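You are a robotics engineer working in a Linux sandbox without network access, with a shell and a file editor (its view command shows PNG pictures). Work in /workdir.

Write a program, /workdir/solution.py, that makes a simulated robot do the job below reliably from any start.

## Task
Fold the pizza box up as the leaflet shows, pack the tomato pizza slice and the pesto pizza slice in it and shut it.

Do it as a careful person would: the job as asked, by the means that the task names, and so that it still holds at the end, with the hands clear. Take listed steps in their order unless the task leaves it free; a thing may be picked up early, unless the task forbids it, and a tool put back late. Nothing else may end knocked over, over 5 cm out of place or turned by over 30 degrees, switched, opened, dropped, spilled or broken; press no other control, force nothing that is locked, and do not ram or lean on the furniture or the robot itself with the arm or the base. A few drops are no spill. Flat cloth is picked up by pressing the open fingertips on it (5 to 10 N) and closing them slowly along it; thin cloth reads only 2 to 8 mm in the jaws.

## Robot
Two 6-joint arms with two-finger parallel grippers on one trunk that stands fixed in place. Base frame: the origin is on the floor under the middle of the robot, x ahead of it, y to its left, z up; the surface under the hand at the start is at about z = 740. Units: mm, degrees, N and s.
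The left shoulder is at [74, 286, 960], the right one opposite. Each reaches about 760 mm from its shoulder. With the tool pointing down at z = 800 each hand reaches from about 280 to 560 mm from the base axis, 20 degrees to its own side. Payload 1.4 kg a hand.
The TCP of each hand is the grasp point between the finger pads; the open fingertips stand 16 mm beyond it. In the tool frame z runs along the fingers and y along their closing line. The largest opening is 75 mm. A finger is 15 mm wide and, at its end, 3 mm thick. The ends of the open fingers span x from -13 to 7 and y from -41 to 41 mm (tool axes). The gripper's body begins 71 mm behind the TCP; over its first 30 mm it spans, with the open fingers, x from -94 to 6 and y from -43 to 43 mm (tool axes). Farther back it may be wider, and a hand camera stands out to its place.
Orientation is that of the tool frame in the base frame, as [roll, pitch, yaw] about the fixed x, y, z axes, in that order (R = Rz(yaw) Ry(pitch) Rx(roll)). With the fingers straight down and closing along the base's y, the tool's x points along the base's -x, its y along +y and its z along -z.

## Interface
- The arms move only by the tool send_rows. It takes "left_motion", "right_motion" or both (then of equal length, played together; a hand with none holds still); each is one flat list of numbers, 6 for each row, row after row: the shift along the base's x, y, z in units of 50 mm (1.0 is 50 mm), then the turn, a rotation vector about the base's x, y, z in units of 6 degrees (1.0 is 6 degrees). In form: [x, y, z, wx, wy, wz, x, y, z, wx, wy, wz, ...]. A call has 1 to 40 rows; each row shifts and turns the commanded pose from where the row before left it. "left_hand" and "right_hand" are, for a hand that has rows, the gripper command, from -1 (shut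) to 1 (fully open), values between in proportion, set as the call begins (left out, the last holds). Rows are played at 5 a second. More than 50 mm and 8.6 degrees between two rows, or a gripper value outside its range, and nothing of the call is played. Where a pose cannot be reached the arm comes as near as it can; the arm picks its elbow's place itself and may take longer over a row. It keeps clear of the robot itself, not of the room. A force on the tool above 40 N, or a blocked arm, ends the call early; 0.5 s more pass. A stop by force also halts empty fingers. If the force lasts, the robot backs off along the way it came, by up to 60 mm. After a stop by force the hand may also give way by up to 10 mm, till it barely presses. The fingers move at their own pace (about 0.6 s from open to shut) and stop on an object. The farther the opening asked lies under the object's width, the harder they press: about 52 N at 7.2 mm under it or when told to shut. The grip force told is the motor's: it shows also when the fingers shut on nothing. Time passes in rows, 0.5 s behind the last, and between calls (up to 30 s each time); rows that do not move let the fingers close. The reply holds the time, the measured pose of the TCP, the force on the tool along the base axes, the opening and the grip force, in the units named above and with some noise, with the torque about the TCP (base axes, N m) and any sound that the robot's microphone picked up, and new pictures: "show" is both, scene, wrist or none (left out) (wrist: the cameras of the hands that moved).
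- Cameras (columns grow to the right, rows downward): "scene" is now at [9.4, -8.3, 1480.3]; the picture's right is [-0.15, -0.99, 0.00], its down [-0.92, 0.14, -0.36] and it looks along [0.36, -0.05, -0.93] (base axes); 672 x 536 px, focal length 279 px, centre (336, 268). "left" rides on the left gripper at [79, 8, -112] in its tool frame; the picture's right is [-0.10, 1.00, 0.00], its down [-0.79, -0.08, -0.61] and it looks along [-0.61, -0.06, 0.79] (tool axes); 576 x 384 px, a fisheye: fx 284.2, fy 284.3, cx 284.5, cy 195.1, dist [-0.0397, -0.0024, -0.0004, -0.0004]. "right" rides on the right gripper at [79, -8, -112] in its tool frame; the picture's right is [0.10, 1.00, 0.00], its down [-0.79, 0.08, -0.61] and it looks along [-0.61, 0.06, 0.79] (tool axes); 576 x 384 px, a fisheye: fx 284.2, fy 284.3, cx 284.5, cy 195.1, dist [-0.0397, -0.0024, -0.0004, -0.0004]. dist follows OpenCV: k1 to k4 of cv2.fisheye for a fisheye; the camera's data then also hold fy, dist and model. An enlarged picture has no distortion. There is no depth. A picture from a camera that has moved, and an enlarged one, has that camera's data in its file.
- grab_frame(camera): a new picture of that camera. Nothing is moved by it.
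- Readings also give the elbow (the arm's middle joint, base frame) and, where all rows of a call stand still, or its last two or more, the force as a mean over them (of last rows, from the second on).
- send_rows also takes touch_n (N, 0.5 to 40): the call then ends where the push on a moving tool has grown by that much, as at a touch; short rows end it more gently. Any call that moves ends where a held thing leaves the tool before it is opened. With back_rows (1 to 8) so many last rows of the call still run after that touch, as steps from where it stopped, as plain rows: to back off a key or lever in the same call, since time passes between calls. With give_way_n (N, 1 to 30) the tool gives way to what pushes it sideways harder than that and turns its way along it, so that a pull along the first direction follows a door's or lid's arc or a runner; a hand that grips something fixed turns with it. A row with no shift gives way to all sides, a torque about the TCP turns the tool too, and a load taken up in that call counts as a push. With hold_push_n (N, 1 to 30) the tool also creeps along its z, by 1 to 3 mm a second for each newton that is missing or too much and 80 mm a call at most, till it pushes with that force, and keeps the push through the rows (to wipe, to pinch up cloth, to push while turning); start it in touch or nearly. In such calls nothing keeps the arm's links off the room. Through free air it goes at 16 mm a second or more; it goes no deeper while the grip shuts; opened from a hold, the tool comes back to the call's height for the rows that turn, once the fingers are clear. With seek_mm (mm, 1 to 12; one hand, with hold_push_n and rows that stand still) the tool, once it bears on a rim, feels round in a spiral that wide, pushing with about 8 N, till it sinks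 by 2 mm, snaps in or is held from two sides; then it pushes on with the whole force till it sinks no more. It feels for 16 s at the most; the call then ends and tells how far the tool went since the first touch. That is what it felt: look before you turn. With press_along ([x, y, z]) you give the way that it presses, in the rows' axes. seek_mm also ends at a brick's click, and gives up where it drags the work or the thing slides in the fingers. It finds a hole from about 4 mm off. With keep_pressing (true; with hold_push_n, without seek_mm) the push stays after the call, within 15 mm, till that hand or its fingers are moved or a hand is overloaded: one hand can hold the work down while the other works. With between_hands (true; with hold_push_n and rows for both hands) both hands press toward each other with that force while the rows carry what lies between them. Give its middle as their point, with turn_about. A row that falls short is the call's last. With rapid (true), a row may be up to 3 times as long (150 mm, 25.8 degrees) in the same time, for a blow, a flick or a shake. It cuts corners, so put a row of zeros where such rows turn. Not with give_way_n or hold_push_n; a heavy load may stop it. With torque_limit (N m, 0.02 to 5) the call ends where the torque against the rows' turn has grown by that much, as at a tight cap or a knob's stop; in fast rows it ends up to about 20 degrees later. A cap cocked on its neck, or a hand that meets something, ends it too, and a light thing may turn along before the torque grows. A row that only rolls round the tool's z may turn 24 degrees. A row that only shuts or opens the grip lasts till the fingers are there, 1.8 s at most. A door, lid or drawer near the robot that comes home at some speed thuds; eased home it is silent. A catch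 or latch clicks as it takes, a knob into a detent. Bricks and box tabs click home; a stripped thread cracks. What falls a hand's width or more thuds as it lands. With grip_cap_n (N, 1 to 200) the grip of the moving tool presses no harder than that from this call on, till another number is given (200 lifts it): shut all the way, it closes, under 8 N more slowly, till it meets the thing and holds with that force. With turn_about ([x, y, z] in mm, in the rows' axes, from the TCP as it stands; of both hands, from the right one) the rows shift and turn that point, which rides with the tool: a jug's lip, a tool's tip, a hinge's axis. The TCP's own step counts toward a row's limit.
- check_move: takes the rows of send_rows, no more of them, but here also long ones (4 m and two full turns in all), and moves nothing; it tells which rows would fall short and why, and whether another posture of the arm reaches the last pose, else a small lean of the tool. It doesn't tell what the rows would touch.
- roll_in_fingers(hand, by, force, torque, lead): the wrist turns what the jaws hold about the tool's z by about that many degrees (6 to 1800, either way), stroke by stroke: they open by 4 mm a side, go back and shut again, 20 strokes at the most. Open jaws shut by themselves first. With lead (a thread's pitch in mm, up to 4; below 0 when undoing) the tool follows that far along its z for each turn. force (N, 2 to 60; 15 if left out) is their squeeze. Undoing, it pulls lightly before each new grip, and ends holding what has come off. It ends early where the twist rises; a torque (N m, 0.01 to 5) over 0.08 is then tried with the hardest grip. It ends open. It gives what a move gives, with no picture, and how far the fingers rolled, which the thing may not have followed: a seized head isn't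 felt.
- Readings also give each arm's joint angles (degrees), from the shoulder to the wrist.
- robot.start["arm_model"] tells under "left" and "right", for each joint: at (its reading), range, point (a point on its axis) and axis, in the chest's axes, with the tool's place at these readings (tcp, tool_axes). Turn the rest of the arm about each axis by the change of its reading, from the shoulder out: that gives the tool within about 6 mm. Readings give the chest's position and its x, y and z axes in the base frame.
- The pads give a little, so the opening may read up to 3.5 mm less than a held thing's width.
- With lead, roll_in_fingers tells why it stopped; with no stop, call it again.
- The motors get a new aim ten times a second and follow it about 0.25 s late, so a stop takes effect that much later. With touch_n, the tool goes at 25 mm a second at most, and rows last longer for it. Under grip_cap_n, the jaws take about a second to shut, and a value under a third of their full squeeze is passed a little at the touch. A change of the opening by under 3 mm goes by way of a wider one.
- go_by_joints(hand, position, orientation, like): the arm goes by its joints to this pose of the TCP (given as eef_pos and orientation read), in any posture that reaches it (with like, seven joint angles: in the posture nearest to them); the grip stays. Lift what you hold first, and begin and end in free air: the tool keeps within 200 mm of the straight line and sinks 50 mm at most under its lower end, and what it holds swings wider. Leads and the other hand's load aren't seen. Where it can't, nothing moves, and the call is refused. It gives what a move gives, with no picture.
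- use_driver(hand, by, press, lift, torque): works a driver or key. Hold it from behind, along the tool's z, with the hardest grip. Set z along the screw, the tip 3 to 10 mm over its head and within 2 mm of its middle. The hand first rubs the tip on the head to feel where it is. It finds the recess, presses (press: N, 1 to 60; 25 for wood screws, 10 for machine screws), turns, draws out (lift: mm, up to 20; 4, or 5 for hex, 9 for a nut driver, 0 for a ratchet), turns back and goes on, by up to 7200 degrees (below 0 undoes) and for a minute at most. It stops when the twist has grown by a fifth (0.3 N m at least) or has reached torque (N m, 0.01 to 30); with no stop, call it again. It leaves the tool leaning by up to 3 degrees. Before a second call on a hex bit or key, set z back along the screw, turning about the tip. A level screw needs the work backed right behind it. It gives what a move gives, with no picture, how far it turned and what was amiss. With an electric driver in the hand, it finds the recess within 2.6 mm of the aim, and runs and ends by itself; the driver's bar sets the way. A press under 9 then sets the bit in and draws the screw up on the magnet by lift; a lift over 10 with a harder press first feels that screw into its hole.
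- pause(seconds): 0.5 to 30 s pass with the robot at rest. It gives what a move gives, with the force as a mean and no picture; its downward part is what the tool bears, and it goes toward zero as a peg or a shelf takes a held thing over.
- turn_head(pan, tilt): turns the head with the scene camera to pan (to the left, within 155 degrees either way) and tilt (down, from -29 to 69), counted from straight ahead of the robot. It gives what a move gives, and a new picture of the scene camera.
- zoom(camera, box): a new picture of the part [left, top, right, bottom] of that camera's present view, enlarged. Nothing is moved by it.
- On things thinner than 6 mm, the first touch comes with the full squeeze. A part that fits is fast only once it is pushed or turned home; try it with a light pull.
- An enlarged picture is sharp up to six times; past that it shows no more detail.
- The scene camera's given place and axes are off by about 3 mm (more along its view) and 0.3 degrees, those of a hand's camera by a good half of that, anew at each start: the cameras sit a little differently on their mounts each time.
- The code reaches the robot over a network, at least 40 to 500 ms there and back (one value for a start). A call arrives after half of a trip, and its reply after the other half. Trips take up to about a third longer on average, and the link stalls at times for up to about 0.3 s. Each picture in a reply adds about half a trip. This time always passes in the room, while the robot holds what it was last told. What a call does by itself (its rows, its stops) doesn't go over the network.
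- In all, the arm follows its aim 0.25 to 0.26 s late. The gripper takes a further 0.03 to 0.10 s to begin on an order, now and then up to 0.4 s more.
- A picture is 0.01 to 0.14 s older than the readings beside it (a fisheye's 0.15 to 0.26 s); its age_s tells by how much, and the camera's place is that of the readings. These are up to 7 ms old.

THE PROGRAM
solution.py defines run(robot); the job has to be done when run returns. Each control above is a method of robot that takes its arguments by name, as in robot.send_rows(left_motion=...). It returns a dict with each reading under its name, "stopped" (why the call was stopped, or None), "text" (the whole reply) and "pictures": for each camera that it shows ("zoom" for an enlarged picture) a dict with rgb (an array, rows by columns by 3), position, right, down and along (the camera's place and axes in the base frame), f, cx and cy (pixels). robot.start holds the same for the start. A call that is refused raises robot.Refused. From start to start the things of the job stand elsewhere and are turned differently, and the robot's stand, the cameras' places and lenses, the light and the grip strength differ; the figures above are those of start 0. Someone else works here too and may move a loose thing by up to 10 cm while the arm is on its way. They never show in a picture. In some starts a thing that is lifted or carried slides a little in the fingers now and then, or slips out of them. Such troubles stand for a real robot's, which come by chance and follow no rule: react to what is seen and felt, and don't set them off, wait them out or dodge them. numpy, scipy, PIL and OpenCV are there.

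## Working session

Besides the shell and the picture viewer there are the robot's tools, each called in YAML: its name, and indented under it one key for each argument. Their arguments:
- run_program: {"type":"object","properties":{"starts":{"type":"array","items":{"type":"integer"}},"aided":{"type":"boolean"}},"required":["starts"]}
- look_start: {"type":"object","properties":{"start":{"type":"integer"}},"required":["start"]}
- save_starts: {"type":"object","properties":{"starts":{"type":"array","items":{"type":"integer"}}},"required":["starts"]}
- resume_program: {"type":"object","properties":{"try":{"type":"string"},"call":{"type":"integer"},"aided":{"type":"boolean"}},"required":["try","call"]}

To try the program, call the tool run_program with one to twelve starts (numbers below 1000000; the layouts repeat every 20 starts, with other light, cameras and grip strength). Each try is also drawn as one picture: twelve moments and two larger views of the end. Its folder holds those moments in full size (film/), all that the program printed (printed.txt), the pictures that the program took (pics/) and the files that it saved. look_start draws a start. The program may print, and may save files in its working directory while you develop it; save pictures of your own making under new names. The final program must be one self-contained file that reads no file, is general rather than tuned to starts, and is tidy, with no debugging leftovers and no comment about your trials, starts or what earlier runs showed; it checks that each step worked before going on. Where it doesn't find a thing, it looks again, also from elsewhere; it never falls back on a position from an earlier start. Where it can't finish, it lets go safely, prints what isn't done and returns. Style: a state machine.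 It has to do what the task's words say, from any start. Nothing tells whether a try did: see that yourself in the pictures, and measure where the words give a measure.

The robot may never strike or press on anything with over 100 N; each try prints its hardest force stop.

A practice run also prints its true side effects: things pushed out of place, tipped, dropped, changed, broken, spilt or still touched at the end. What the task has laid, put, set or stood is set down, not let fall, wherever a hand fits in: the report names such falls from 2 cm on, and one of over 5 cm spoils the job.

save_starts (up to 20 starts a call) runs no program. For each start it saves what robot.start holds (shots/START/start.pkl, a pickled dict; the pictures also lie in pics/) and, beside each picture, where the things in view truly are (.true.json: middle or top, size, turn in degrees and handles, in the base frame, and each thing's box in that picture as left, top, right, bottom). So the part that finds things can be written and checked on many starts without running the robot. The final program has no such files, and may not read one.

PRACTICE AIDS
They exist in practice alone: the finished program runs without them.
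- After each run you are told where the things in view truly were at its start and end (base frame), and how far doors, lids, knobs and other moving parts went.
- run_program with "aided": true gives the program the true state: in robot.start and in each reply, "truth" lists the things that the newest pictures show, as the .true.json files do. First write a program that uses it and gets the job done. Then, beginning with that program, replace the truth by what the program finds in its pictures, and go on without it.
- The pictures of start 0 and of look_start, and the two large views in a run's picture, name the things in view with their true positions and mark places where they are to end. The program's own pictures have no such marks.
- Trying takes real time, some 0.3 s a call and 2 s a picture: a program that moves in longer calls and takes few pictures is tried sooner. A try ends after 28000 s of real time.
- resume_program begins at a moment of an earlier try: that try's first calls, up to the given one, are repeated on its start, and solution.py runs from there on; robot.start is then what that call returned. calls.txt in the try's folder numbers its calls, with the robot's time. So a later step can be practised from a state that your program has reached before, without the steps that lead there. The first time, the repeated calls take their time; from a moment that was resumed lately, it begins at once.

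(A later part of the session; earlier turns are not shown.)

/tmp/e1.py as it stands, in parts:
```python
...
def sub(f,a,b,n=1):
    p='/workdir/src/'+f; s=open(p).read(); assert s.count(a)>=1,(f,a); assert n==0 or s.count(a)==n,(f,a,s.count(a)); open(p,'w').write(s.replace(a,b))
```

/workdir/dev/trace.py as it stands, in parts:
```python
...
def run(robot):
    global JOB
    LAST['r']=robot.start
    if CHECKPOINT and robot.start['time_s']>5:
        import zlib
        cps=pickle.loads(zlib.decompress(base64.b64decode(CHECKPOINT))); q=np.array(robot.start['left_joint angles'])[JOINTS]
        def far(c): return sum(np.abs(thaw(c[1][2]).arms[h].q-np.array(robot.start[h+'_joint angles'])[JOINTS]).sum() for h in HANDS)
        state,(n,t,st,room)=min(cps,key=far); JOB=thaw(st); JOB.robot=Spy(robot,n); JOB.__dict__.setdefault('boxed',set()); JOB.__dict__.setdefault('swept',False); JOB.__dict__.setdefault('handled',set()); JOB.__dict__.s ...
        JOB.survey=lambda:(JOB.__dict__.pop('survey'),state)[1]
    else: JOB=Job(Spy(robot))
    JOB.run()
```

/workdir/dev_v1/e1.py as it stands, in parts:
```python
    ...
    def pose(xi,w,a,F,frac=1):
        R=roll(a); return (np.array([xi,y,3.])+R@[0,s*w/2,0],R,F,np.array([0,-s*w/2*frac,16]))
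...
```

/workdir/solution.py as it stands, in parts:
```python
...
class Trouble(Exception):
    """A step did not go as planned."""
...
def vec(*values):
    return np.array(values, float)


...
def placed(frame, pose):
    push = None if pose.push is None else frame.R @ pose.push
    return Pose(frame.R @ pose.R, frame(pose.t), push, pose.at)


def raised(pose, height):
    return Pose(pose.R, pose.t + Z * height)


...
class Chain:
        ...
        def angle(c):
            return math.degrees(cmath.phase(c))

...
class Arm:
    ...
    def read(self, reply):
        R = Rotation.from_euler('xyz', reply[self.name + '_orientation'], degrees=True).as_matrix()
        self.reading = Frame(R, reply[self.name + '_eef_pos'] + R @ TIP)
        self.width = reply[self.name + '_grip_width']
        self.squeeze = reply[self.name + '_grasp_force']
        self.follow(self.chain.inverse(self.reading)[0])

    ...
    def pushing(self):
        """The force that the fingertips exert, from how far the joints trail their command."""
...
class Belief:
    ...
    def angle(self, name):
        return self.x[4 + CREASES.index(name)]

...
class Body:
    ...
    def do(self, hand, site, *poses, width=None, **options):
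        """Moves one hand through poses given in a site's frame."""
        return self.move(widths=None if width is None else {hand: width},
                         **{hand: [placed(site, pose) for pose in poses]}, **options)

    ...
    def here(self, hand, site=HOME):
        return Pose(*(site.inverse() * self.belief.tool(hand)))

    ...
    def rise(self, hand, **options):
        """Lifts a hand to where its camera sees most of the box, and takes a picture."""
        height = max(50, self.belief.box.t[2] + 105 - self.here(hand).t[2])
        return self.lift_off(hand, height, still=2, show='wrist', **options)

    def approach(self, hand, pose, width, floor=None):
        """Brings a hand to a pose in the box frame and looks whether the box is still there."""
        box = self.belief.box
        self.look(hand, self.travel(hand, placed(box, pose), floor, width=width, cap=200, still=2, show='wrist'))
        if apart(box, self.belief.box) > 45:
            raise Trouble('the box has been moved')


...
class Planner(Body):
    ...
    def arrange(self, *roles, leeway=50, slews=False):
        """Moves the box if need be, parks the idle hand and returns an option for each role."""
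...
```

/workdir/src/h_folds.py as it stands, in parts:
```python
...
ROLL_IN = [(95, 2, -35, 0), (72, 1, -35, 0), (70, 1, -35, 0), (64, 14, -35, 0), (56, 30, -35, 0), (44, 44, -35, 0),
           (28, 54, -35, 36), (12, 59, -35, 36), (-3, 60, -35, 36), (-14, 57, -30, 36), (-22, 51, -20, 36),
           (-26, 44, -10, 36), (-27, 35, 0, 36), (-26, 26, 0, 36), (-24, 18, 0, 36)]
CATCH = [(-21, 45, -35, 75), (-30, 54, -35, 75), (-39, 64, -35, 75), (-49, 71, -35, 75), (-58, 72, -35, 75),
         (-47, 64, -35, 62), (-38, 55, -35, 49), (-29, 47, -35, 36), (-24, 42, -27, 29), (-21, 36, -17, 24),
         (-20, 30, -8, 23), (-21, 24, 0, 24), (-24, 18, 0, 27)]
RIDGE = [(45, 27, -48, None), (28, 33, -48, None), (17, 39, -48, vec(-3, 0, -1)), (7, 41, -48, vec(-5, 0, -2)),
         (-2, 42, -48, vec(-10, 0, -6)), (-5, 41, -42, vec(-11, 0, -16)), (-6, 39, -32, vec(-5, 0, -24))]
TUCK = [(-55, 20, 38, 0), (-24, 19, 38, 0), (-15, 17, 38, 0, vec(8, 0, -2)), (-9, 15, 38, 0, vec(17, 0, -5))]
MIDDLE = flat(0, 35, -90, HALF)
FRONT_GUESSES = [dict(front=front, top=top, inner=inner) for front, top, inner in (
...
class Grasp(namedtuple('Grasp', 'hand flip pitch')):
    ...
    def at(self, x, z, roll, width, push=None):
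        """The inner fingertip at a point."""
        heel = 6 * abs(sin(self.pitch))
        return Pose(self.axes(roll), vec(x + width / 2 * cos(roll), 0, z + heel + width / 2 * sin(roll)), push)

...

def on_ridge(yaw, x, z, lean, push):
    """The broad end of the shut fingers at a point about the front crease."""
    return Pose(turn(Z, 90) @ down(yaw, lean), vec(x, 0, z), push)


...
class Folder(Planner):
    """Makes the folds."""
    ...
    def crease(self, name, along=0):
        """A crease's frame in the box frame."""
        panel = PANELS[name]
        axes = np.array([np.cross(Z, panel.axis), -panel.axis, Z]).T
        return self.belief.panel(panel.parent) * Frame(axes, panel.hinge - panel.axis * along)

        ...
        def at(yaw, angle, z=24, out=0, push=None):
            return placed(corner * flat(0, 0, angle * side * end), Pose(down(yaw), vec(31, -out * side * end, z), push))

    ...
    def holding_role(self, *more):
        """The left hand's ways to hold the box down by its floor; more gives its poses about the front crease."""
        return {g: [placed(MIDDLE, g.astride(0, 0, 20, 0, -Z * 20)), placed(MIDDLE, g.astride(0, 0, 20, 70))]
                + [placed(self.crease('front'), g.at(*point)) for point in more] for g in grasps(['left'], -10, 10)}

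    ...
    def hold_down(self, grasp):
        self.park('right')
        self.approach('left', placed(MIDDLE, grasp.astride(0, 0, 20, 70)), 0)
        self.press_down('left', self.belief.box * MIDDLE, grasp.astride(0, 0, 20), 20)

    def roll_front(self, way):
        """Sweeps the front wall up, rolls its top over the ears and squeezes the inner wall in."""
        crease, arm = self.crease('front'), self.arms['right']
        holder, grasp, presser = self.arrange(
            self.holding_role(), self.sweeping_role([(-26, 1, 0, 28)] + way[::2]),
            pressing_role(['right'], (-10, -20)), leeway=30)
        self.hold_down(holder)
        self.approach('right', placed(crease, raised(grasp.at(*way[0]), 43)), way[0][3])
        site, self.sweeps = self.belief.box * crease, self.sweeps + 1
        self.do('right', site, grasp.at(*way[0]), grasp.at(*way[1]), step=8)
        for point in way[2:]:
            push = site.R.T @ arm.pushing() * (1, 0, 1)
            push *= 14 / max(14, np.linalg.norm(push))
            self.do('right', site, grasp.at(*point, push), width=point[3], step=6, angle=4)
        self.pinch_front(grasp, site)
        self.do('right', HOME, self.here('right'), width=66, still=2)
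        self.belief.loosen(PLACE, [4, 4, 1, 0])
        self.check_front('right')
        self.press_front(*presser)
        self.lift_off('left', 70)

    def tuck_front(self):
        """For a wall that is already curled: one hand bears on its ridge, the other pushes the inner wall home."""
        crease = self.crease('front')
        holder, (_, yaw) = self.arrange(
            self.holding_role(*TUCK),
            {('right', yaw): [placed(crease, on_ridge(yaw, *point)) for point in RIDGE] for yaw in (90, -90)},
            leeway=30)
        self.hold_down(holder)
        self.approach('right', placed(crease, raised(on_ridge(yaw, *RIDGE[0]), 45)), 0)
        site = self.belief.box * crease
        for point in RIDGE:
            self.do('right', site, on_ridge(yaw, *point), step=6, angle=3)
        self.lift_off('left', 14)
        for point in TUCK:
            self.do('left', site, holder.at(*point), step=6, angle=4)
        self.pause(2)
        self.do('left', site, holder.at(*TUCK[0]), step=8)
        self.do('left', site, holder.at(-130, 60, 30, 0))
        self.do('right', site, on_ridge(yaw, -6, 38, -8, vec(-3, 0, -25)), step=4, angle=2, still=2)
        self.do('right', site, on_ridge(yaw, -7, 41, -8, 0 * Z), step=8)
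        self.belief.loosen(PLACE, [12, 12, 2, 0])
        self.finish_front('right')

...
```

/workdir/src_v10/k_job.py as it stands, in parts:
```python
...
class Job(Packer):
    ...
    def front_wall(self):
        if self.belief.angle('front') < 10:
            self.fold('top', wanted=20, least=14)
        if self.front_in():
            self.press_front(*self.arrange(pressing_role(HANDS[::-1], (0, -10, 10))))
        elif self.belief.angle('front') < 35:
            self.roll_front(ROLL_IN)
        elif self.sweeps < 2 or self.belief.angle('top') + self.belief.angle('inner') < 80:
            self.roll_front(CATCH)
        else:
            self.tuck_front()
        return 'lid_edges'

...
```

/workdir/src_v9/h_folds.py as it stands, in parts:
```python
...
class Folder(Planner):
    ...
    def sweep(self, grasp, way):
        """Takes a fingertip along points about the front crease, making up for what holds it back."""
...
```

```bash
cd /workdir; for r in 080_start46 080_start47 101_start61 101_start67 101_start68 101_start62 101_start64 101_start65 101_start66 101_start70 101_start74 101_start75 101_start76; do echo $r; sh V $r 0 999 front,top,inner | grep "pinch_front" | head -4 | sed -n '2,4p' | sed 's/l\[[^r]*r\[/r[/; s/T([^)]*)//'; done; for r in 67 68; do sh L 101_start$r | grep "front_wall\|recover" | cut -c1-120; done
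```

```text
080_start46
080_start47
101_start61
328 pinch_front r[2 -76 -2] w28.5 g2 F[0 -1 -7] W6  front=91 inner=49 top=98
329 pinch_front r[1 -76 5] w30.1 g22 F[0 0 -1] W1  front=83 inner=121 top=6
364 pinch_front r[1 -77 6] w27.9 g2 F[0 -1 -2] W4  front=87 inner=90 top=57
101_start67
251 pinch_front r[2 -74 -1] w29.7 g22 F[0 -1 -8] W7  front=88 inner=48 top=95
252 pinch_front r[2 -74 3] w29.6 g18 F[0 -1 0] W3  front=88 inner=49 top=95
281 pinch_front r[1 -74 14] w28.0 g2 F[0 0 -5] W4  front=89 inner=43 top=94
101_start68
219 pinch_front r[2 -79 -2] w27.6 g0 F[0 0 -7] W7  front=90 inner=55 top=98
220 pinch_front r[2 -76 2] w27.9 g3 F[0 -1 2] W1  front=89 inner=51 top=97
221 pinch_front r[-1 -82 3] w8.8 g20 F[0 0 2] W2  front=90 inner=111 top=69
101_start62
276 pinch_front r[-3 -77 -2] w28.8 g6 F[0 -1 -6] W6  front=88 inner=50 top=97
277 pinch_front r[-1 -75 1] w28.8 g6 F[0 -1 3] W3  front=88 inner=50 top=97
278 pinch_front r[-4 -80 3] w8.5 g44 F[0 -1 2] W4  front=90 inner=110 top=71
101_start64
307 pinch_front r[-6 -80 1] w28.4 g0 F[0 -1 -7] W7  front=88 inner=67 top=91
308 pinch_front r[-1 -76 5] w28.0 g2 F[0 -1 1] W0  front=87 inner=62 top=87
309 pinch_front r[-3 -80 6] w8.3 g56 F[1 0 0] W2  front=90 inner=112 top=69
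101_start65
296 pinch_front r[-8 -77 6] w28.5 g5 F[0 -1 -2] W2  front=88 inner=50 top=96
297 pinch_front r[-8 -77 5] w28.4 g5 F[1 -1 -10] W10  front=88 inner=50 top=97
298 pinch_front r[-6 -76 6] w28.4 g5 F[1 -1 -1] W1  front=88 inner=50 top=97
101_start66
267 pinch_front r[1 -77 0] w28.3 g2 F[0 0 -8] W7  front=90 inner=50 top=98
268 pinch_front r[2 -76 3] w28.5 g3 F[0 -1 1] W0  front=90 inner=50 top=97
269 pinch_front r[-1 -82 4] w8.4 g45 F[0 0 1] W3  front=90 inner=110 top=71
101_start70
325 pinch_front r[1 -72 -1] w28.5 g1 F[0 -1 -7] W8  front=90 inner=50 top=98
326 pinch_front r[0 -72 3] w28.8 g3 F[0 -1 1] W2  front=89 inner=50 top=97
327 pinch_front r[-1 -77 5] w8.1 g56 F[0 -1 1] W3  front=90 inner=110 top=70
101_start74
303 pinch_front r[4 -77 0] w27.5 g3 F[0 1 -9] W7  front=88 inner=52 top=97
304 pinch_front r[4 -75 4] w27.6 g3 F[0 0 0] W1  front=88 inner=52 top=97
305 pinch_front r[0 -81 5] w8.7 g36 F[0 0 -1] W2  front=90 inner=110 top=70
101_start75
275 pinch_front r[0 -76 -4] w28.2 g1 F[0 -1 -6] W7  front=90 inner=50 top=98
276 pinch_front r[1 -75 1] w28.5 g4 F[0 -1 2] W0  front=90 inner=50 top=97
277 pinch_front r[-1 -81 1] w8.6 g55 F[0 0 2] W2  front=90 inner=112 top=68
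101_start76
217 pinch_front r[-1 -75 -2] w28.0 g17 F[0 -1 -6] W7  front=90 inner=51 top=97
218 pinch_front r[0 -74 2] w28.3 g3 F[0 -1 2] W2  front=88 inner=55 top=93
219 pinch_front r[-1 -78 4] w8.4 g52 F[0 -1 1] W3  front=90 inner=110 top=70
254 TROUBLE in front_wall [front_wall:1998, roll_front:1520, check_front:1570] the front wall has not stayed rolled in
258 == recover t=744 T(352,110,0,-3,0) d(-3,-5,-1) inner 64/24
301 == front_wall t=854 T(352,111,0,-3,0) front=89 fe+=90 fe-=90 inner=99 top=80 d(2,-1,0) inner 89/99 top 89/80
229 TROUBLE in front_wall [front_wall:1998, roll_front:1520, check_front:1570] the front wall has not stayed rolled in
233 == recover t=704 T(338,103,0,-11,0) d(-5,1,-0) 
274 == front_wall t=821 T(338,103,0,-11,0) front=89 fe+=90 fe-=89 inner=98 top=81 d(-1,5,-0) inner 89/98 top 89/81
```

```bash
cd /workdir; for r in 67 68; do echo $r;  sh V 101_start$r 0 999 front,top,inner | grep "pinch_front\|roll_front" | sed 's/l\[[^r]*r\[/r[/; s/T([^)]*)//' | tail -24 | head -21; done; cat src/c_arm.py | sed -n 100,193p
```

```text
67
269 roll_front r[2 -86 35] w74.5 g0 F[0 0 0] W1  front=52 inner=24 top=54
270 roll_front r[3 -80 43] w74.5 g0 F[0 0 0] W0  front=52 inner=24 top=54
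271 roll_front r[1 -73 47] w74.5 g1 F[0 1 1] W0  front=58 inner=24 top=54
272 roll_front r[0 -65 51] w74.4 g0 F[0 2 0] W2  front=72 inner=24 top=54
273 roll_front r[1 -65 50] w62.1 g1 F[0 3 0] W1  front=84 inner=24 top=54
274 roll_front r[-1 -65 47] w49.0 g0 F[0 3 0] W2  front=90 inner=24 top=54
275 roll_front r[-1 -69 43] w36.3 g0 F[0 4 0] W3  front=90 inner=24 top=54
276 roll_front r[1 -73 40] w29.4 g1 F[0 4 -1] W3  front=91 inner=24 top=57
277 roll_front r[1 -75 37] w24.3 g1 F[0 3 -1] W3  front=91 inner=27 top=67
278 roll_front r[1 -75 34] w23.8 g1 F[0 3 -3] W6  front=91 inner=30 top=75
279 roll_front r[1 -75 32] w23.8 g1 F[0 3 -4] W7  front=91 inner=32 top=81
280 roll_front r[-1 -72 25] w26.9 g1 F[0 3 -7] W4  front=91 inner=36 top=84
281 pinch_front r[1 -74 14] w28.0 g2 F[0 0 -5] W4  front=89 inner=43 top=94
282 pinch_front r[0 -76 -2] w28.0 g2 F[0 0 -7] W7  front=89 inner=50 top=97
283 pinch_front r[0 -75 2] w28.3 g3 F[0 0 0] W1  front=88 inner=50 top=97
284 pinch_front r[-1 -82 3] w8.7 g28 F[0 0 0] W2  front=90 inner=111 top=70
285 pinch_front r[-1 -82 3] w8.7 g28 F[0 0 1] W2  front=90 inner=111 top=70
286 pinch_front r[-1 -81 3] w12.8 g0 F[0 0 0] W1  front=89 inner=105 top=70
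287 pinch_front r[-1 -82 3] w9.3 g10 F[0 0 1] W2  front=90 inner=110 top=70
288 pinch_front r[-1 -85 -3] w9.4 g10 F[0 0 -19] W13  front=90 inner=100 top=80
289 pinch_front r[-1 -83 -2] w9.4 g10 F[0 0 -8] W5  front=90 inner=100 top=80
68
227 pinch_front r[0 -82 0] w18.0 g1 F[0 -1 1] W1  front=89 inner=98 top=72
228 roll_front r[-1 -91 1] w65.7 g0 F[-1 2 -4] W4  front=86 inner=79 top=68
244 roll_front r[1 -87 33] w74.9 g0 F[0 0 -1] W1  front=52 inner=65 top=56
245 roll_front r[0 -85 35] w74.9 g0 F[0 0 -1] W1  front=52 inner=65 top=56
246 roll_front r[0 -76 43] w74.9 g0 F[0 -1 0] W1  front=52 inner=65 top=56
247 roll_front r[1 -71 46] w74.9 g0 F[-1 1 -1] W2  front=57 inner=64 top=55
248 roll_front r[0 -72 44] w61.7 g0 F[0 2 0] W0  front=66 inner=63 top=55
249 roll_front r[-2 -71 42] w49.0 g1 F[0 3 0] W2  front=78 inner=63 top=54
250 roll_front r[-3 -72 40] w36.1 g1 F[0 4 -1] W2  front=86 inner=63 top=54
251 roll_front r[-1 -75 37] w29.6 g1 F[0 2 0] W6  front=89 inner=63 top=54
252 roll_front r[0 -79 34] w24.0 g1 F[0 2 -1] W4  front=83 inner=65 top=57
253 roll_front r[1 -78 32] w26.2 g2 F[0 1 -1] W2  front=82 inner=69 top=58
254 roll_front r[2 -79 30] w24.0 g1 F[0 1 -1] W3  front=85 inner=71 top=64
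255 roll_front r[0 -75 25] w26.8 g1 F[0 1 -2] W1  front=85 inner=74 top=64
256 pinch_front r[3 -77 7] w27.5 g0 F[0 -1 -1] W2  front=87 inner=82 top=67
257 pinch_front r[3 -79 0] w27.8 g0 F[-1 0 -7] W8  front=87 inner=84 top=66
258 pinch_front r[3 -76 2] w27.6 g0 F[0 -1 2] W1  front=87 inner=81 top=66
259 pinch_front r[0 -82 4] w8.4 g56 F[0 -1 1] W3  front=90 inner=112 top=68
260 pinch_front r[0 -82 4] w8.9 g9 F[0 -1 1] W2  front=90 inner=112 top=68
261 pinch_front r[0 -84 -1] w9.0 g10 F[-1 -1 -17] W17  front=90 inner=108 top=73
262 pinch_front r[1 -83 1] w9.0 g10 F[-1 0 -8] W7  front=90 inner=108 top=73
        sway = math.degrees(math.asin(roll_axis @ pitch_axis)
                            - math.asin(max(-1, min(1, spindle @ pitch_axis))))
        pitch = angle(planar(self.upright) / (planar(spindle) + 1e-9))
        rest = (turn(pitch_axis, pitch) @ turn(self.axes[4], sway)).T @ R @ self.axes[4]
        roll = bearing(rest @ self.axes[4], rest @ np.cross(roll_axis, self.axes[4]))
        shoulder, elbow, fore, centre = (planar(p - origin) for p in (*self.points[1:4], self.wrist))
        goal = planar(back @ wrist) - (centre - fore) * cmath.rect(1, -math.radians(pitch)) - shoulder
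        upper, lower = elbow - shoulder, fore - elbow
        bend = (abs(goal) ** 2 - abs(upper) ** 2 - abs(lower) ** 2) / (2 * abs(upper) * abs(lower))
        flex = math.degrees(math.acos(max(-1, min(0.95, bend)))) + angle(lower / upper)
        lift = angle((upper + lower * cmath.rect(1, -math.radians(flex))) / goal)
        middle = self.limits.mean(1)
        change = vec(-pan * self.axes[0, 2], lift, flex, pitch - lift - flex, sway, roll)
        q = middle + wrap(self.zero + change - middle)
        return q, min(self.margin(q), (0.96 - bend) * 60)

    def margin(self, q):
        return np.minimum(q - self.limits[:, 0], self.limits[:, 1] - q).min()

    def nearest(self, pose):
        """A pose turned as little as the joints' limits demand, and moved only if that is not enough."""
        for _ in range(8):
            q, margin = self.inverse(pose)
            if margin > 2:
                return pose
            tool = self.forward(np.clip(q, *(self.limits + (5, -5)).T))[0]
            pose = Pose(tool.R, pose.t)
        return Pose(*tool)

    def give(self, q, pose):
        """How far the joints trail their command under a pose's push, and the tool with them."""
        tool, axes, points = self.forward(q)
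        angles = np.degrees(np.cross(axes, tool(pose.at) - points) @ pose.push / 1000 / STIFFNESS)
        return angles, np.linalg.norm(self.forward(q + angles)[0](-TIP) - tool(-TIP))

    def sag(self, q):
        """How far the links hang below what the motors read."""
        tool, axes, points = self.forward(q)
        weights = (((points[1] + points[2]) / 2, 15, 1), ((points[2] + points[3]) / 2, 10, 2),
                   (points[4], 4, 3), (tool((-20, 0, -126)), 9, 5))
        load = sum(-np.cross(axes, centre - points)[:, 2] * weight * (np.arange(6) <= link)
                   for centre, weight, link in weights)
        return SAG * load / 1000


class Arm:
    """What is known of one arm: its readings, its last command and the slack in its joints."""

    def __init__(self, name, start):
        self.name = name
        self.chain = Chain(start['arm_model'][name], Frame(np.eye(3), vec(0, 0, start['chest position'][2])))
        self.q = np.array(start[name + '_joint angles'])[JOINTS]
        self.slack = np.zeros(6)
        self.lead, self.trim, self.aimed = np.zeros(6), np.zeros(6), self.q
        self.lens_shift = np.zeros(3)
        self.read(start)
        self.command, self.adrift = self.reading, False

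    def read(self, reply):
        R = Rotation.from_euler('xyz', reply[self.name + '_orientation'], degrees=True).as_matrix()
        self.reading = Frame(R, reply[self.name + '_eef_pos'] + R @ TIP)
        self.width = reply[self.name + '_grip_width']
        self.squeeze = reply[self.name + '_grasp_force']
        self.follow(self.chain.inverse(self.reading)[0])

    def follow(self, q):
        """The links trail the motors within the joints' play."""
        self.slack = np.clip(self.slack - (q - self.q), -PLAY, PLAY)
        self.q = q

    def links(self):
        return self.q + self.slack + self.chain.sag(self.q)

    def command_for(self, pose, true_chain):
        """The command that brings the true tool to a pose, through slack, drag and softness."""
        q, margin = true_chain.inverse(pose)
        if margin < 0:
            raise Trouble('a pose of the %s hand is out of reach' % self.name)
        q = q - self.chain.sag(q) + self.trim
        if pose.push is None:
            extra = self.lead = np.clip(self.lead + 4 * (q - self.aimed), -PLAY - DRAG, PLAY + DRAG)
        else:
            extra, distance = true_chain.give(q, pose)
            extra, self.lead = extra * min(1, MOST_GIVE / (distance + 1e-9)), np.zeros(6)
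        self.aimed = q
        return self.chain.forward(np.clip(q + extra, *(self.chain.limits + (1, -1)).T))[0]

    def pushing(self):
        """The force that the fingertips exert, from how far the joints trail their command."""
        tool, axes, points = self.chain.forward(self.q)
        weight = 1 / (DRAG * STIFFNESS)
        levers = np.cross(axes, tool.t - points) / 1000
        torques = np.radians(self.chain.inverse(self.command)[0] - self.q) * STIFFNESS
        return np.linalg.lstsq(levers * weight[:, None], torques * weight, rcond=None)[0]
```

```bash
cd /workdir; python3 - <<'E'
exec(open('/tmp/e1.py').read())
s=open('/workdir/src/h_folds.py').read()
a=s.index('RIDGE = ['); b=s.index('TUCK = [')
s=s[:a]+'''RISE = [(50, 9), (37, 9), (35, 20), (24, 25), (17, 30), (10, 35), (4, 38), (-1, 39)]
RIDGE = [(-2, 39, -48, vec(-7, 0, -5)), (-3, 39, -42, vec(-11, 0, -16)), (-4, 38, -32, vec(-5, 0, -24))]
'''+s[b:]
open('/workdir/src/h_folds.py','w').write(s)
sub('h_folds.py',"def on_ridge(yaw, x, z, lean, push):","def on_ridge(yaw, x, z, lean=-48, push=None):")
sub('h_folds.py','''            push = site.R.T @ arm.pushing() * (1, 0, 1)
            push *= 14 / max(14, np.linalg.norm(push))
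            self.do('right', site, grasp.at(*point, push), width=point[3], step=6, angle=4)
''','''            self.sweep(site, grasp.at(*point), width=point[3])
''')
sub('h_folds.py',"        crease, arm = self.crease('front'), self.arms['right']\n","        crease = self.crease('front')\n")
sub('h_folds.py','''    def roll_front(self, way):
''','''    def sweep(self, site, pose, **options):
        """Moves the right hand on against the card, with the push that it has so far."""
        push = site.R.T @ self.arms['right'].pushing() * (1, 0, 1)
        self.do('right', site, pose._replace(push=push * 14 / max(14, np.linalg.norm(push))),
                step=6, angle=4, **options)

    def roll_front(self, way):
''')
sub('h_folds.py','''        crease = self.crease('front')
        holder, (_, yaw) = self.arrange(
            self.holding_role(*TUCK),
            {('right', yaw): [placed(crease, on_ridge(yaw, *point)) for point in RIDGE] for yaw in (90, -90)},
            leeway=30)
        self.hold_down(holder)
        self.approach('right', placed(crease, raised(on_ridge(yaw, *RIDGE[0]), 45)), 0)
        site = self.belief.box * crease
        for point in RIDGE:
            self.do('right', site, on_ridge(yaw, *point), step=6, angle=3)
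''','''        crease, rise = self.crease('front'), RISE[2 * (self.belief.angle('front') > 42):]
        holder, (_, yaw) = self.arrange(
            self.holding_role(*TUCK),
            {('right', yaw): [placed(crease, on_ridge(yaw, *point)) for point in rise + RIDGE] for yaw in (90, -90)},
            leeway=30)
        self.hold_down(holder)
        self.approach('right', placed(crease, on_ridge(yaw, rise[0][0] + 10, 72)), 0)
        site = self.belief.box * crease
        self.do('right', site, on_ridge(yaw, rise[0][0] + 10, rise[0][1]), on_ridge(yaw, *rise[0]), step=8)
        for point in rise[1:]:
            self.sweep(site, on_ridge(yaw, *point))
        for point in RIDGE:
            self.do('right', site, on_ridge(yaw, *point), step=6, angle=3)
            if np.linalg.norm(self.here('right', site).t[::2] - point[:2]) > 14:
                raise Trouble('the fingers have slid off the front wall')
''')
sub('k_job.py',"""        elif self.belief.angle('front') < 35:
            self.roll_front(ROLL_IN)
        elif self.sweeps < 2 or self.belief.angle('top') + self.belief.angle('inner') < 80:
            self.roll_front(CATCH)
        else:
            self.tuck_front()
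""","""        elif self.sweeps > 1 and self.belief.angle('top') + self.belief.angle('inner') > 80:
            self.tuck_front()
        else:
            self.roll_front(ROLL_IN if self.belief.angle('front') < 35 else CATCH)
""")
E
cat > dev/extra.py <<'E'
_rf=Folder.tuck_front
def rf(s):
    LAST['once']=LAST.get('once',0)+1
    if LAST['once']==2: raise SystemExit
    return _rf(s)
Folder.tuck_front=rf
E
sed -i "s/JOB.__dict__.setdefault('swept',False)/JOB.sweeps=2/" dev/trace.py
ls runs/101_start61/cp_front*; python3 mk.py dev lid_edges runs/101_start61/cp_front_wall_383.pkl runs/101_start61/cp_front_wall_503.pkl runs/080_start46/cp_front_wall_254.pkl runs/080_start47/cp_front_wall_298.pkl; python3 -c "import ast;ast.parse(open('solution.py').read())"
```

```text
runs/101_start61/cp_front_wall_233.pkl
runs/101_start61/cp_front_wall_341.pkl
runs/101_start61/cp_front_wall_383.pkl
runs/101_start61/cp_front_wall_421.pkl
runs/101_start61/cp_front_wall_465.pkl
runs/101_start61/cp_front_wall_503.pkl
runs/101_start61/cp_front_wall_541.pkl
```

resume_program:
  try: "101_start61"
  call: 383
  aided: true

```text
start 61: the program ran to its end; ended at 1179 s after 40 calls; force stops 1, the hardest at 40 N; side effects: none; picture: runs/102_start61/film.png
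truly, at the start (base frame, mm): pizza box middle [470.0, 170.0, 741.0], turned 14.0 degrees; tomato pizza slice middle [509.0, -116.0, 763.0], turned 141.0 degrees; pizza box inside top [470.0, 171.0, 743.0], turned 14.0 degrees; pesto pizza slice middle [442.0, -190.0, 763.0], turned 134.0 degrees; pizza box left lid wing middle [332.0, 350.0, 741.0], turned to 0.0 degrees (shut 90.0, open 0.0); pizza box lid flap middle [399.0, 462.0, 741.0], turned to 0.0 degrees (shut 90.0, open 0.0); pizza box lid middle [421.0, 369.0, 741.0], turned to 0.0 degrees (shut 90.0, open 0.0); pizza box left back ear middle [348.0, 247.0, 741.0], turned to 0.0 degrees (shut 90.0, open 0.0); pizza box right lid wing middle [509.0, 393.0, 741.0], turned to 0.0 degrees (shut 90.0, open 0.0); pizza box back wall middle [445.0, 272.0, 741.0], turned to -0.0 degrees (shut 90.0, open 0.0); beaker ring middle [407.0, -739.0, 748.0], turned -82.0 degrees; pizza box right back ear middle [542.0, 295.0, 741.0], turned to 0.0 degrees (shut 90.0, open 0.0); pizza box left side middle [373.0, 146.0, 741.0], turned to 0.0 degrees (shut 90.0, open 0.0); slim beaker middle [550.0, -690.0, 796.0], turned -90.0 degrees; serving board middle [476.0, -153.0, 746.0], turned 138.0 degrees
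truly, at the end (base frame, mm): pizza box middle [329.0, 113.0, 742.0], turned -11.0 degrees; tomato pizza slice middle [509.0, -116.0, 763.0], turned 141.0 degrees; pizza box inside top [330.0, 115.0, 743.0], turned -11.0 degrees; pesto pizza slice middle [442.0, -190.0, 763.0], turned 134.0 degrees; pizza box left back ear middle [285.0, 208.0, 761.0], turned to 87.1 degrees (shut 90.0, open 0.0); pizza box left side middle [248.0, 129.0, 760.0], turned to 87.0 degrees (shut 90.0, open 0.0); pizza box right back ear middle [406.0, 185.0, 762.0], turned to 86.0 degrees (shut 90.0, open 0.0); pizza box back wall middle [349.0, 217.0, 741.0], turned to -0.0 degrees (shut 90.0, open 0.0); pizza box inner wall middle [312.0, 22.0, 787.0], turned to 60.5 degrees (shut 90.0, open 0.0); pizza box right side middle [411.0, 98.0, 760.0], turned to 83.5 degrees (shut 90.0, open 0.0); pizza box left front ear middle [255.0, 42.0, 761.0], turned to 89.4 degrees (shut 90.0, open 0.0); pizza box wall top middle [309.0, 6.0, 775.0], turned to 37.7 degrees (shut 90.0, open 0.0); pizza box front wall middle [311.0, 17.0, 756.0], turned to 53.2 degrees (shut 90.0, open 0.0); pizza box right front ear middle [373.0, 20.0, 762.0], turned to 88.6 degrees (shut 90.0, open 0.0); pizza box lid middle [368.0, 315.0, 741.0], turned to 0.0 degrees (shut 90.0, open 0.0); pizza box left lid wing middle [279.0, 334.0, 742.0], turned to 0.1 degrees (shut 90.0, open 0.0)
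truly, parts that move: pizza box left lid wing turns from 90 (shut) to 0 (open) degrees: 0 at the start, 0 to 0.1 on the way, 0.1 at the end; pizza box lid flap turns from 90 (shut) to 0 (open) degrees: 0 at the start, 0 to 0 on the way, 0 at the end; pizza box lid turns from 90 (shut) to 0 (open) degrees: 0 at the start, -0.3 to 0.2 on the way, 0 at the end; pizza box left back ear turns from 90 (shut) to 0 (open) degrees: 0 at the start, -26.4 to 146.6 on the way, 87.1 at the end; pizza box right lid wing turns from 90 (shut) to 0 (open) degrees: 0 at the start, 0 to 0.2 on the way, 0.2 at the end; pizza box back wall turns from 90 (shut) to 0 (open) degrees: -0 at the start, -1 to 0.7 on the way, -0 at the end; pizza box right back ear turns from 90 (shut) to 0 (open) degrees: 0 at the start, -8.2 to 144.8 on the way, 86 at the end; pizza box left side turns from 90 (shut) to 0 (open) degrees: 0 at the start, 0 to 145.2 on the way, 87 at the end
solution.py:1173: RuntimeWarning: overflow encountered in scalar subtract
  ease = min(self.berth(spot, edges) if slews else GOOD, (self.room.margin(spot) - 80) / 6)
front_wall: the tabs have not clicked home
```

```bash
cd /workdir; sh V 102_start61 384 450 front,top,inner | grep -v "let_go\|views\|press_down\|carry" | sed 's/ w0.[0-9] g[0-9]*//g' | head -36
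```

```text
384 travel l[79 -26 70] w36.0 g0 F[0 0 1] W0 T(389,98,0,0,0) front=52 inner=68 top=38
 LOOK left 87/96 d(0,2,0) inner 54/68 top 48/38
389 rise l[75 -30 101] w26.1 g0 F[-1 0 3] W1 T(327,99,0,-11,0) front=52 inner=68 top=38
 LOOK left 52/55 d(-0,4,1) inner 54/68 top 48/38
 ARRANGE ('left', -1, 0), ('right', 90)) at [326.9 102.9 -10.5] 18.8s
390 travel l[-2 34 70] F[0 2 5] W0 T(327,99,0,-11,0) front=52 inner=68 top=38
 LOOK left 134/136 d(-1,4,0) inner 54/68 top 50/38
393 travel l[-6 36 -3] F[0 2 -15] W19 r[-2 -131 72] F[0 -1 0] W1 T(327,99,0,-11,0) front=52 inner=68 top=38
 LOOK right 47/51 d(0,5,1) inner 55/68 top 48/38
394 tuck_front l[-6 36 -2] F[0 2 -15] W18 r[-3 -122 20] F[0 0 -1] W1 T(327,99,0,-11,0) front=52 inner=68 top=38
395 sweep l[-6 36 -2] F[0 2 -15] W20 r[-3 -115 22] F[0 -1 1] W1 T(327,99,0,-11,0) front=52 inner=68 top=38
396 sweep l[-6 36 -2] F[0 2 -15] W20 r[-4 -112 24] F[0 -1 1] W1 T(327,99,0,-11,0) front=55 inner=68 top=38
397 sweep l[-6 36 -2] F[0 2 -15] W19 r[-3 -105 30] F[0 -1 2] W2 T(327,99,0,-11,0) front=66 inner=68 top=38
398 sweep l[-6 36 -2] F[0 2 -15] W19 r[0 -96 37] F[0 0 3] W2 T(327,99,0,-11,0) front=81 inner=68 top=38
399 sweep l[-6 36 -2] F[0 2 -15] W17 r[2 -87 43] F[0 1 2] W1 T(327,99,0,-11,0) front=90 inner=68 top=38
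400 tuck_front l[-6 36 -2] F[0 2 -15] W19 r[0 -84 42] F[0 6 -4] W8 T(327,99,0,-11,0) front=91 inner=68 top=41
401 tuck_front l[-6 36 -2] F[0 2 -15] W19 r[-7 -84 38] F[0 10 -16] W18 T(327,99,0,-11,0) front=92 inner=62 top=46
402 tuck_front l[-6 36 -2] F[0 2 -15] W19 r[-6 -89 35] F[0 4 -24] W22 T(327,99,0,-11,0) front=92 inner=51 top=54
403 tuck_front l[-8 33 8] F[0 3 5] W1 r[-6 -89 35] F[0 4 -24] W24 T(327,99,0,-11,0) front=92 inner=51 top=55
404 tuck_front l[-3 -34 16] F[-1 3 3] W0 r[-6 -89 35] F[0 4 -24] W22 T(327,99,0,-11,0) front=92 inner=51 top=55
405 tuck_front l[-2 -57 13] F[-1 0 1] W3 r[-6 -89 35] F[0 4 -24] W25 T(327,100,0,-11,0) front=92 inner=57 top=53
406 tuck_front l[-5 -70 8] F[-1 -5 2] W9 r[-6 -92 36] F[0 6 -25] W26 T(327,99,2,-11,1) front=85 inner=67 top=62
407 tuck_front l[-3 -75 7] F[-1 -15 -2] W18 r[-6 -92 36] F[0 6 -25] W27 T(327,99,2,-11,1) front=85 inner=70 top=62
408 tuck_front l[-3 -75 7] F[-1 -15 -2] W17 r[-7 -93 36] F[0 6 -25] W27 T(326,98,1,-11,1) front=85 inner=70 top=62
409 tuck_front l[-3 -35 19] F[-1 5 5] W1 r[-5 -89 37] F[0 5 -24] W22 T(326,98,0,-11,0) front=91 inner=54 top=57
410 tuck_front l[-2 40 58] F[-1 4 6] W0 r[-5 -89 37] F[0 5 -24] W24 T(326,99,0,-11,0) front=91 inner=54 top=57
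411 tuck_front l[-2 40 58] F[-1 4 7] W1 r[-4 -86 36] F[0 2 -23] W23 T(326,99,0,-11,0) front=91 inner=54 top=77
412 tuck_front l[-2 40 58] F[-1 4 6] W1 r[-1 -86 43] F[0 1 0] W0 T(329,112,0,-11,0) front=64 inner=59 top=44
413 rise l[-2 40 58] F[-1 4 6] W1 r[-1 -87 105] F[0 0 2] W1 T(329,113,1,-11,0) front=53 inner=60 top=38
 LOOK right 99/109 d(-6,-5,0) front 92/53 inner 100/60 top 78/38
418 travel r[5 -90 106] F[0 0 1] W0 T(329,113,1,-11,0) front=53 inner=60 top=38
419 travel T(329,113,1,-11,0)
 LOOK scene 221/222 d(-0,3,1)
421 travel r[-41 -43 190] F[0 -1 1] W1 T(329,113,1,-11,0) front=53 inner=60 top=38
 LOOK right 144/158 d(0,3,1) inner 14/60 top 71/38
422 travel T(329,113,1,-11,0)
```

```bash
cd /workdir; python3 - <<'E'
exec(open('/tmp/e1.py').read())
s=open('/workdir/src/h_folds.py').read()
a=s.index('TUCK = ['); b=s.index('MIDDLE = ')
s=s[:a]+'''TUCK = [(-60, 56, 38, 0), (-28, 52, 38, 0), (-26, 32, 38, 0), (-22, 23, 38, 0, vec(2, 0, -2)),
        (-15, 19, 38, 0, vec(8, 0, -3)), (-9, 17, 38, 0, vec(16, 0, -5))]
'''+s[b:]
open('/workdir/src/h_folds.py','w').write(s)
sub('h_folds.py','''        self.do('left', site, holder.at(*TUCK[0]), step=8)
''','''        self.do('left', site, holder.at(-55, 20, 38, 0), step=8)
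''')
E
sed -i "s/JOB.room.__dict__.update(room)/JOB.room.__dict__.update(room); JOB.room.inside=JOB.room.inside.astype(float)/" dev/trace.py
python3 mk.py dev lid_edges runs/101_start61/cp_front_wall_383.pkl runs/101_start61/cp_front_wall_503.pkl runs/080_start46/cp_front_wall_254.pkl runs/080_start47/cp_front_wall_298.pkl; python3 -c "import ast;ast.parse(open('solution.py').read())"
```

```text
(no output)
```

resume_program:
  try: "101_start61"
  call: 383
  aided: true

```text
start 61: the program ran to its end; ended at 1187 s after 44 calls; force stops 0; side effects: none; picture: runs/103_start61/film.png
truly, at the start (base frame, mm): pizza box middle [470.0, 170.0, 741.0], turned 14.0 degrees; tomato pizza slice middle [509.0, -116.0, 763.0], turned 141.0 degrees; pizza box inside top [470.0, 171.0, 743.0], turned 14.0 degrees; pesto pizza slice middle [442.0, -190.0, 763.0], turned 134.0 degrees; pizza box left lid wing middle [332.0, 350.0, 741.0], turned to 0.0 degrees (shut 90.0, open 0.0); pizza box lid flap middle [399.0, 462.0, 741.0], turned to 0.0 degrees (shut 90.0, open 0.0); pizza box lid middle [421.0, 369.0, 741.0], turned to 0.0 degrees (shut 90.0, open 0.0); pizza box left back ear middle [348.0, 247.0, 741.0], turned to 0.0 degrees (shut 90.0, open 0.0); pizza box right lid wing middle [509.0, 393.0, 741.0], turned to 0.0 degrees (shut 90.0, open 0.0); pizza box back wall middle [445.0, 272.0, 741.0], turned to -0.0 degrees (shut 90.0, open 0.0); beaker ring middle [407.0, -739.0, 748.0], turned -82.0 degrees; pizza box right back ear middle [542.0, 295.0, 741.0], turned to 0.0 degrees (shut 90.0, open 0.0); pizza box left side middle [373.0, 146.0, 741.0], turned to 0.0 degrees (shut 90.0, open 0.0); slim beaker middle [550.0,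 -690.0, 796.0], turned -90.0 degrees; serving board middle [476.0, -153.0, 746.0], turned 138.0 degrees
truly, at the end (base frame, mm): pizza box middle [394.0, 106.0, 741.0], turned -20.0 degrees; tomato pizza slice middle [509.0, -116.0, 763.0], turned 141.0 degrees; pizza box inside top [395.0, 107.0, 743.0], turned -20.0 degrees; pesto pizza slice middle [442.0, -190.0, 763.0], turned 134.0 degrees; pizza box left back ear middle [366.0, 206.0, 761.0], turned to 87.1 degrees (shut 90.0, open 0.0); pizza box left side middle [317.0, 134.0, 760.0], turned to 87.0 degrees (shut 90.0, open 0.0); pizza box back wall middle [431.0, 204.0, 741.0], turned to 0.0 degrees (shut 90.0, open 0.0); pizza box inner wall middle [362.0, 20.0, 784.0], turned to 68.1 degrees (shut 90.0, open 0.0); pizza box left front ear middle [309.0, 48.0, 761.0], turned to 89.3 degrees (shut 90.0, open 0.0); pizza box right back ear middle [482.0, 163.0, 762.0], turned to 86.0 degrees (shut 90.0, open 0.0); pizza box wall top middle [356.0, 4.0, 775.0], turned to 37.7 degrees (shut 90.0, open 0.0); pizza box right side middle [472.0, 76.0, 760.0], turned to 83.5 degrees (shut 90.0, open 0.0); pizza box front wall middle [360.0, 14.0, 756.0], turned to 53.1 degrees (shut 90.0, open 0.0); pizza box left lid wing middle [382.0, 332.0, 742.0], turned to 0.1 degrees (shut 90.0, open 0.0); pizza box right front ear middle [422.0, 6.0, 762.0], turned to 88.6 degrees (shut 90.0, open 0.0); pizza box lid middle [466.0, 298.0, 741.0], turned to -0.0 degrees (shut 90.0, open 0.0)
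truly, parts that move: pizza box left lid wing turns from 90 (shut) to 0 (open) degrees: 0 at the start, 0 to 0.1 on the way, 0.1 at the end; pizza box lid flap turns from 90 (shut) to 0 (open) degrees: 0 at the start, 0 to 0.1 on the way, 0.1 at the end; pizza box lid turns from 90 (shut) to 0 (open) degrees: 0 at the start, -0.3 to 0.2 on the way, -0 at the end; pizza box left back ear turns from 90 (shut) to 0 (open) degrees: 0 at the start, 0 to 87.2 on the way, 87.1 at the end; pizza box right lid wing turns from 90 (shut) to 0 (open) degrees: 0 at the start, 0 to 0 on the way, 0 at the end; pizza box back wall turns from 90 (shut) to 0 (open) degrees: -0 at the start, -1 to 0.2 on the way, 0 at the end; pizza box right back ear turns from 90 (shut) to 0 (open) degrees: 0 at the start, 0 to 86.1 on the way, 86 at the end; pizza box left side turns from 90 (shut) to 0 (open) degrees: 0 at the start, 0 to 89.5 on the way, 87 at the end
front_wall: the tabs have not clicked home
```

```bash
cd /workdir; sh V 103_start61 390 450 front,top,inner | grep -v "let_go\|views\|press_down\|carry" | sed 's/ w0.[0-9] g[0-9]*//g' | head -30
```

```text
390 rise l[-87 -29 149] w26.0 g0 F[0 0 2] W0 T(391,98,1,-20,0) front=52 inner=68 top=38
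 LOOK left 113/120 d(-1,4,0) inner 55/68 top 49/38
391 shift_box l[-88 -30 98] w26.0 g0 F[0 1 0] W0 T(391,98,1,-20,0) front=52 inner=68 top=38
 ARRANGE ('left', -1, 0), ('right', 90)) at [389.9 101.9 -19.9] 17.6s
392 travel l[-2 35 70] F[-1 1 3] W1 T(391,98,1,-20,0) front=52 inner=68 top=38
 LOOK left 156/165 d(-2,5,-0) inner 51/68 top 53/38
395 travel l[-5 38 -3] F[0 1 -16] W18 r[-3 -132 73] F[0 0 -1] W0 T(391,98,0,-20,0) front=52 inner=68 top=38
 LOOK right 98/99 d(-2,3,-0) inner 53/68 top 49/38
396 tuck_front l[-5 38 -3] F[0 1 -16] W18 r[-3 -120 22] F[0 0 -1] W0 T(391,98,0,-20,0) front=52 inner=68 top=38
397 sweep l[-5 38 -3] F[0 1 -16] W18 r[-2 -116 22] F[0 0 -1] W0 T(391,98,0,-20,0) front=52 inner=68 top=38
398 sweep l[-5 38 -3] F[0 1 -16] W19 r[-4 -112 23] F[0 -2 1] W1 T(391,98,0,-20,0) front=52 inner=68 top=38
399 sweep l[-5 38 -3] F[0 1 -16] W19 r[-4 -107 28] F[0 -2 3] W2 T(391,98,0,-20,0) front=58 inner=68 top=38
400 sweep l[-5 38 -3] F[0 1 -16] W19 r[-1 -99 35] F[0 -1 3] W2 T(391,98,0,-20,0) front=72 inner=68 top=38
401 sweep l[-5 38 -3] F[0 1 -16] W19 r[1 -89 42] F[0 1 1] W1 T(391,98,0,-20,0) front=84 inner=68 top=38
402 tuck_front l[-5 38 -3] F[0 1 -16] W18 r[0 -81 44] F[0 4 -3] W5 T(391,98,0,-20,0) front=91 inner=68 top=40
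403 tuck_front l[-5 38 -3] F[0 1 -16] W18 r[-8 -81 38] F[0 8 -13] W14 T(391,98,0,-20,0) front=92 inner=68 top=45
404 tuck_front l[-5 38 -3] F[0 1 -16] W19 r[-6 -86 34] F[0 3 -22] W21 T(391,98,0,-20,0) front=92 inner=55 top=54
405 tuck_front l[-7 38 6] F[-1 2 5] W1 r[-6 -86 35] F[0 3 -22] W22 T(391,98,0,-20,0) front=92 inner=55 top=54
406 tuck_front l[-1 -29 55] F[-1 2 3] W0 r[-6 -86 35] F[0 3 -22] W21 T(391,99,0,-20,0) front=92 inner=55 top=55
407 tuck_front l[-2 -62 51] F[-1 2 2] W1 r[-6 -85 35] F[0 3 -22] W20 T(391,99,0,-20,0) front=91 inner=55 top=55
408 tuck_front l[-2 -64 35] F[-1 1 0] W2 r[-6 -85 35] F[0 3 -22] W23 T(391,99,0,-20,0) front=92 inner=61 top=54
409 tuck_front l[-2 -67 29] F[0 0 -2] W5 r[-6 -85 35] F[0 3 -22] W22 T(391,99,0,-20,0) front=91 inner=79 top=57
410 tuck_front l[-3 -81 28] F[0 -7 -4] W9 r[-6 -87 35] F[0 4 -22] W24 T(391,99,1,-20,0) front=88 inner=93 top=60
411 tuck_front l[-3 -94 26] F[-1 -12 -5] W15 r[-7 -96 34] F[0 6 -25] W24 T(390,95,23,-20,15) front=89 inner=105 top=68
412 tuck_front l[-3 -94 26] F[-1 -12 -4] W15 r[-7 -96 34] F[0 6 -25] W26 T(390,95,23,-20,15) front=89 inner=105 top=71
413 tuck_front l[0 -37 18] F[-1 3 3] W1 r[-5 -87 36] F[0 4 -22] W21 T(391,98,1,-20,0) front=90 inner=106 top=70
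414 tuck_front l[-2 40 57] F[-1 3 4] W2 r[-5 -87 36] F[0 4 -22] W20 T(391,98,1,-20,0) front=90 inner=106 top=70
415 tuck_front l[-1 40 58] F[-1 2 4] W0 r[-4 -83 35] F[1 2 -23] W23 T(391,98,0,-20,0) front=91 inner=106 top=69
416 tuck_front l[-1 40 58] F[-1 2 4] W1 r[-2 -84 43] F[0 0 1] W1 T(394,105,0,-20,0) front=59 inner=69 top=40
417 rise l[-1 40 58] F[-1 2 4] W0 r[-3 -84 104] F[0 0 2] W1 T(394,106,0,-20,0) front=53 inner=68 top=38
```

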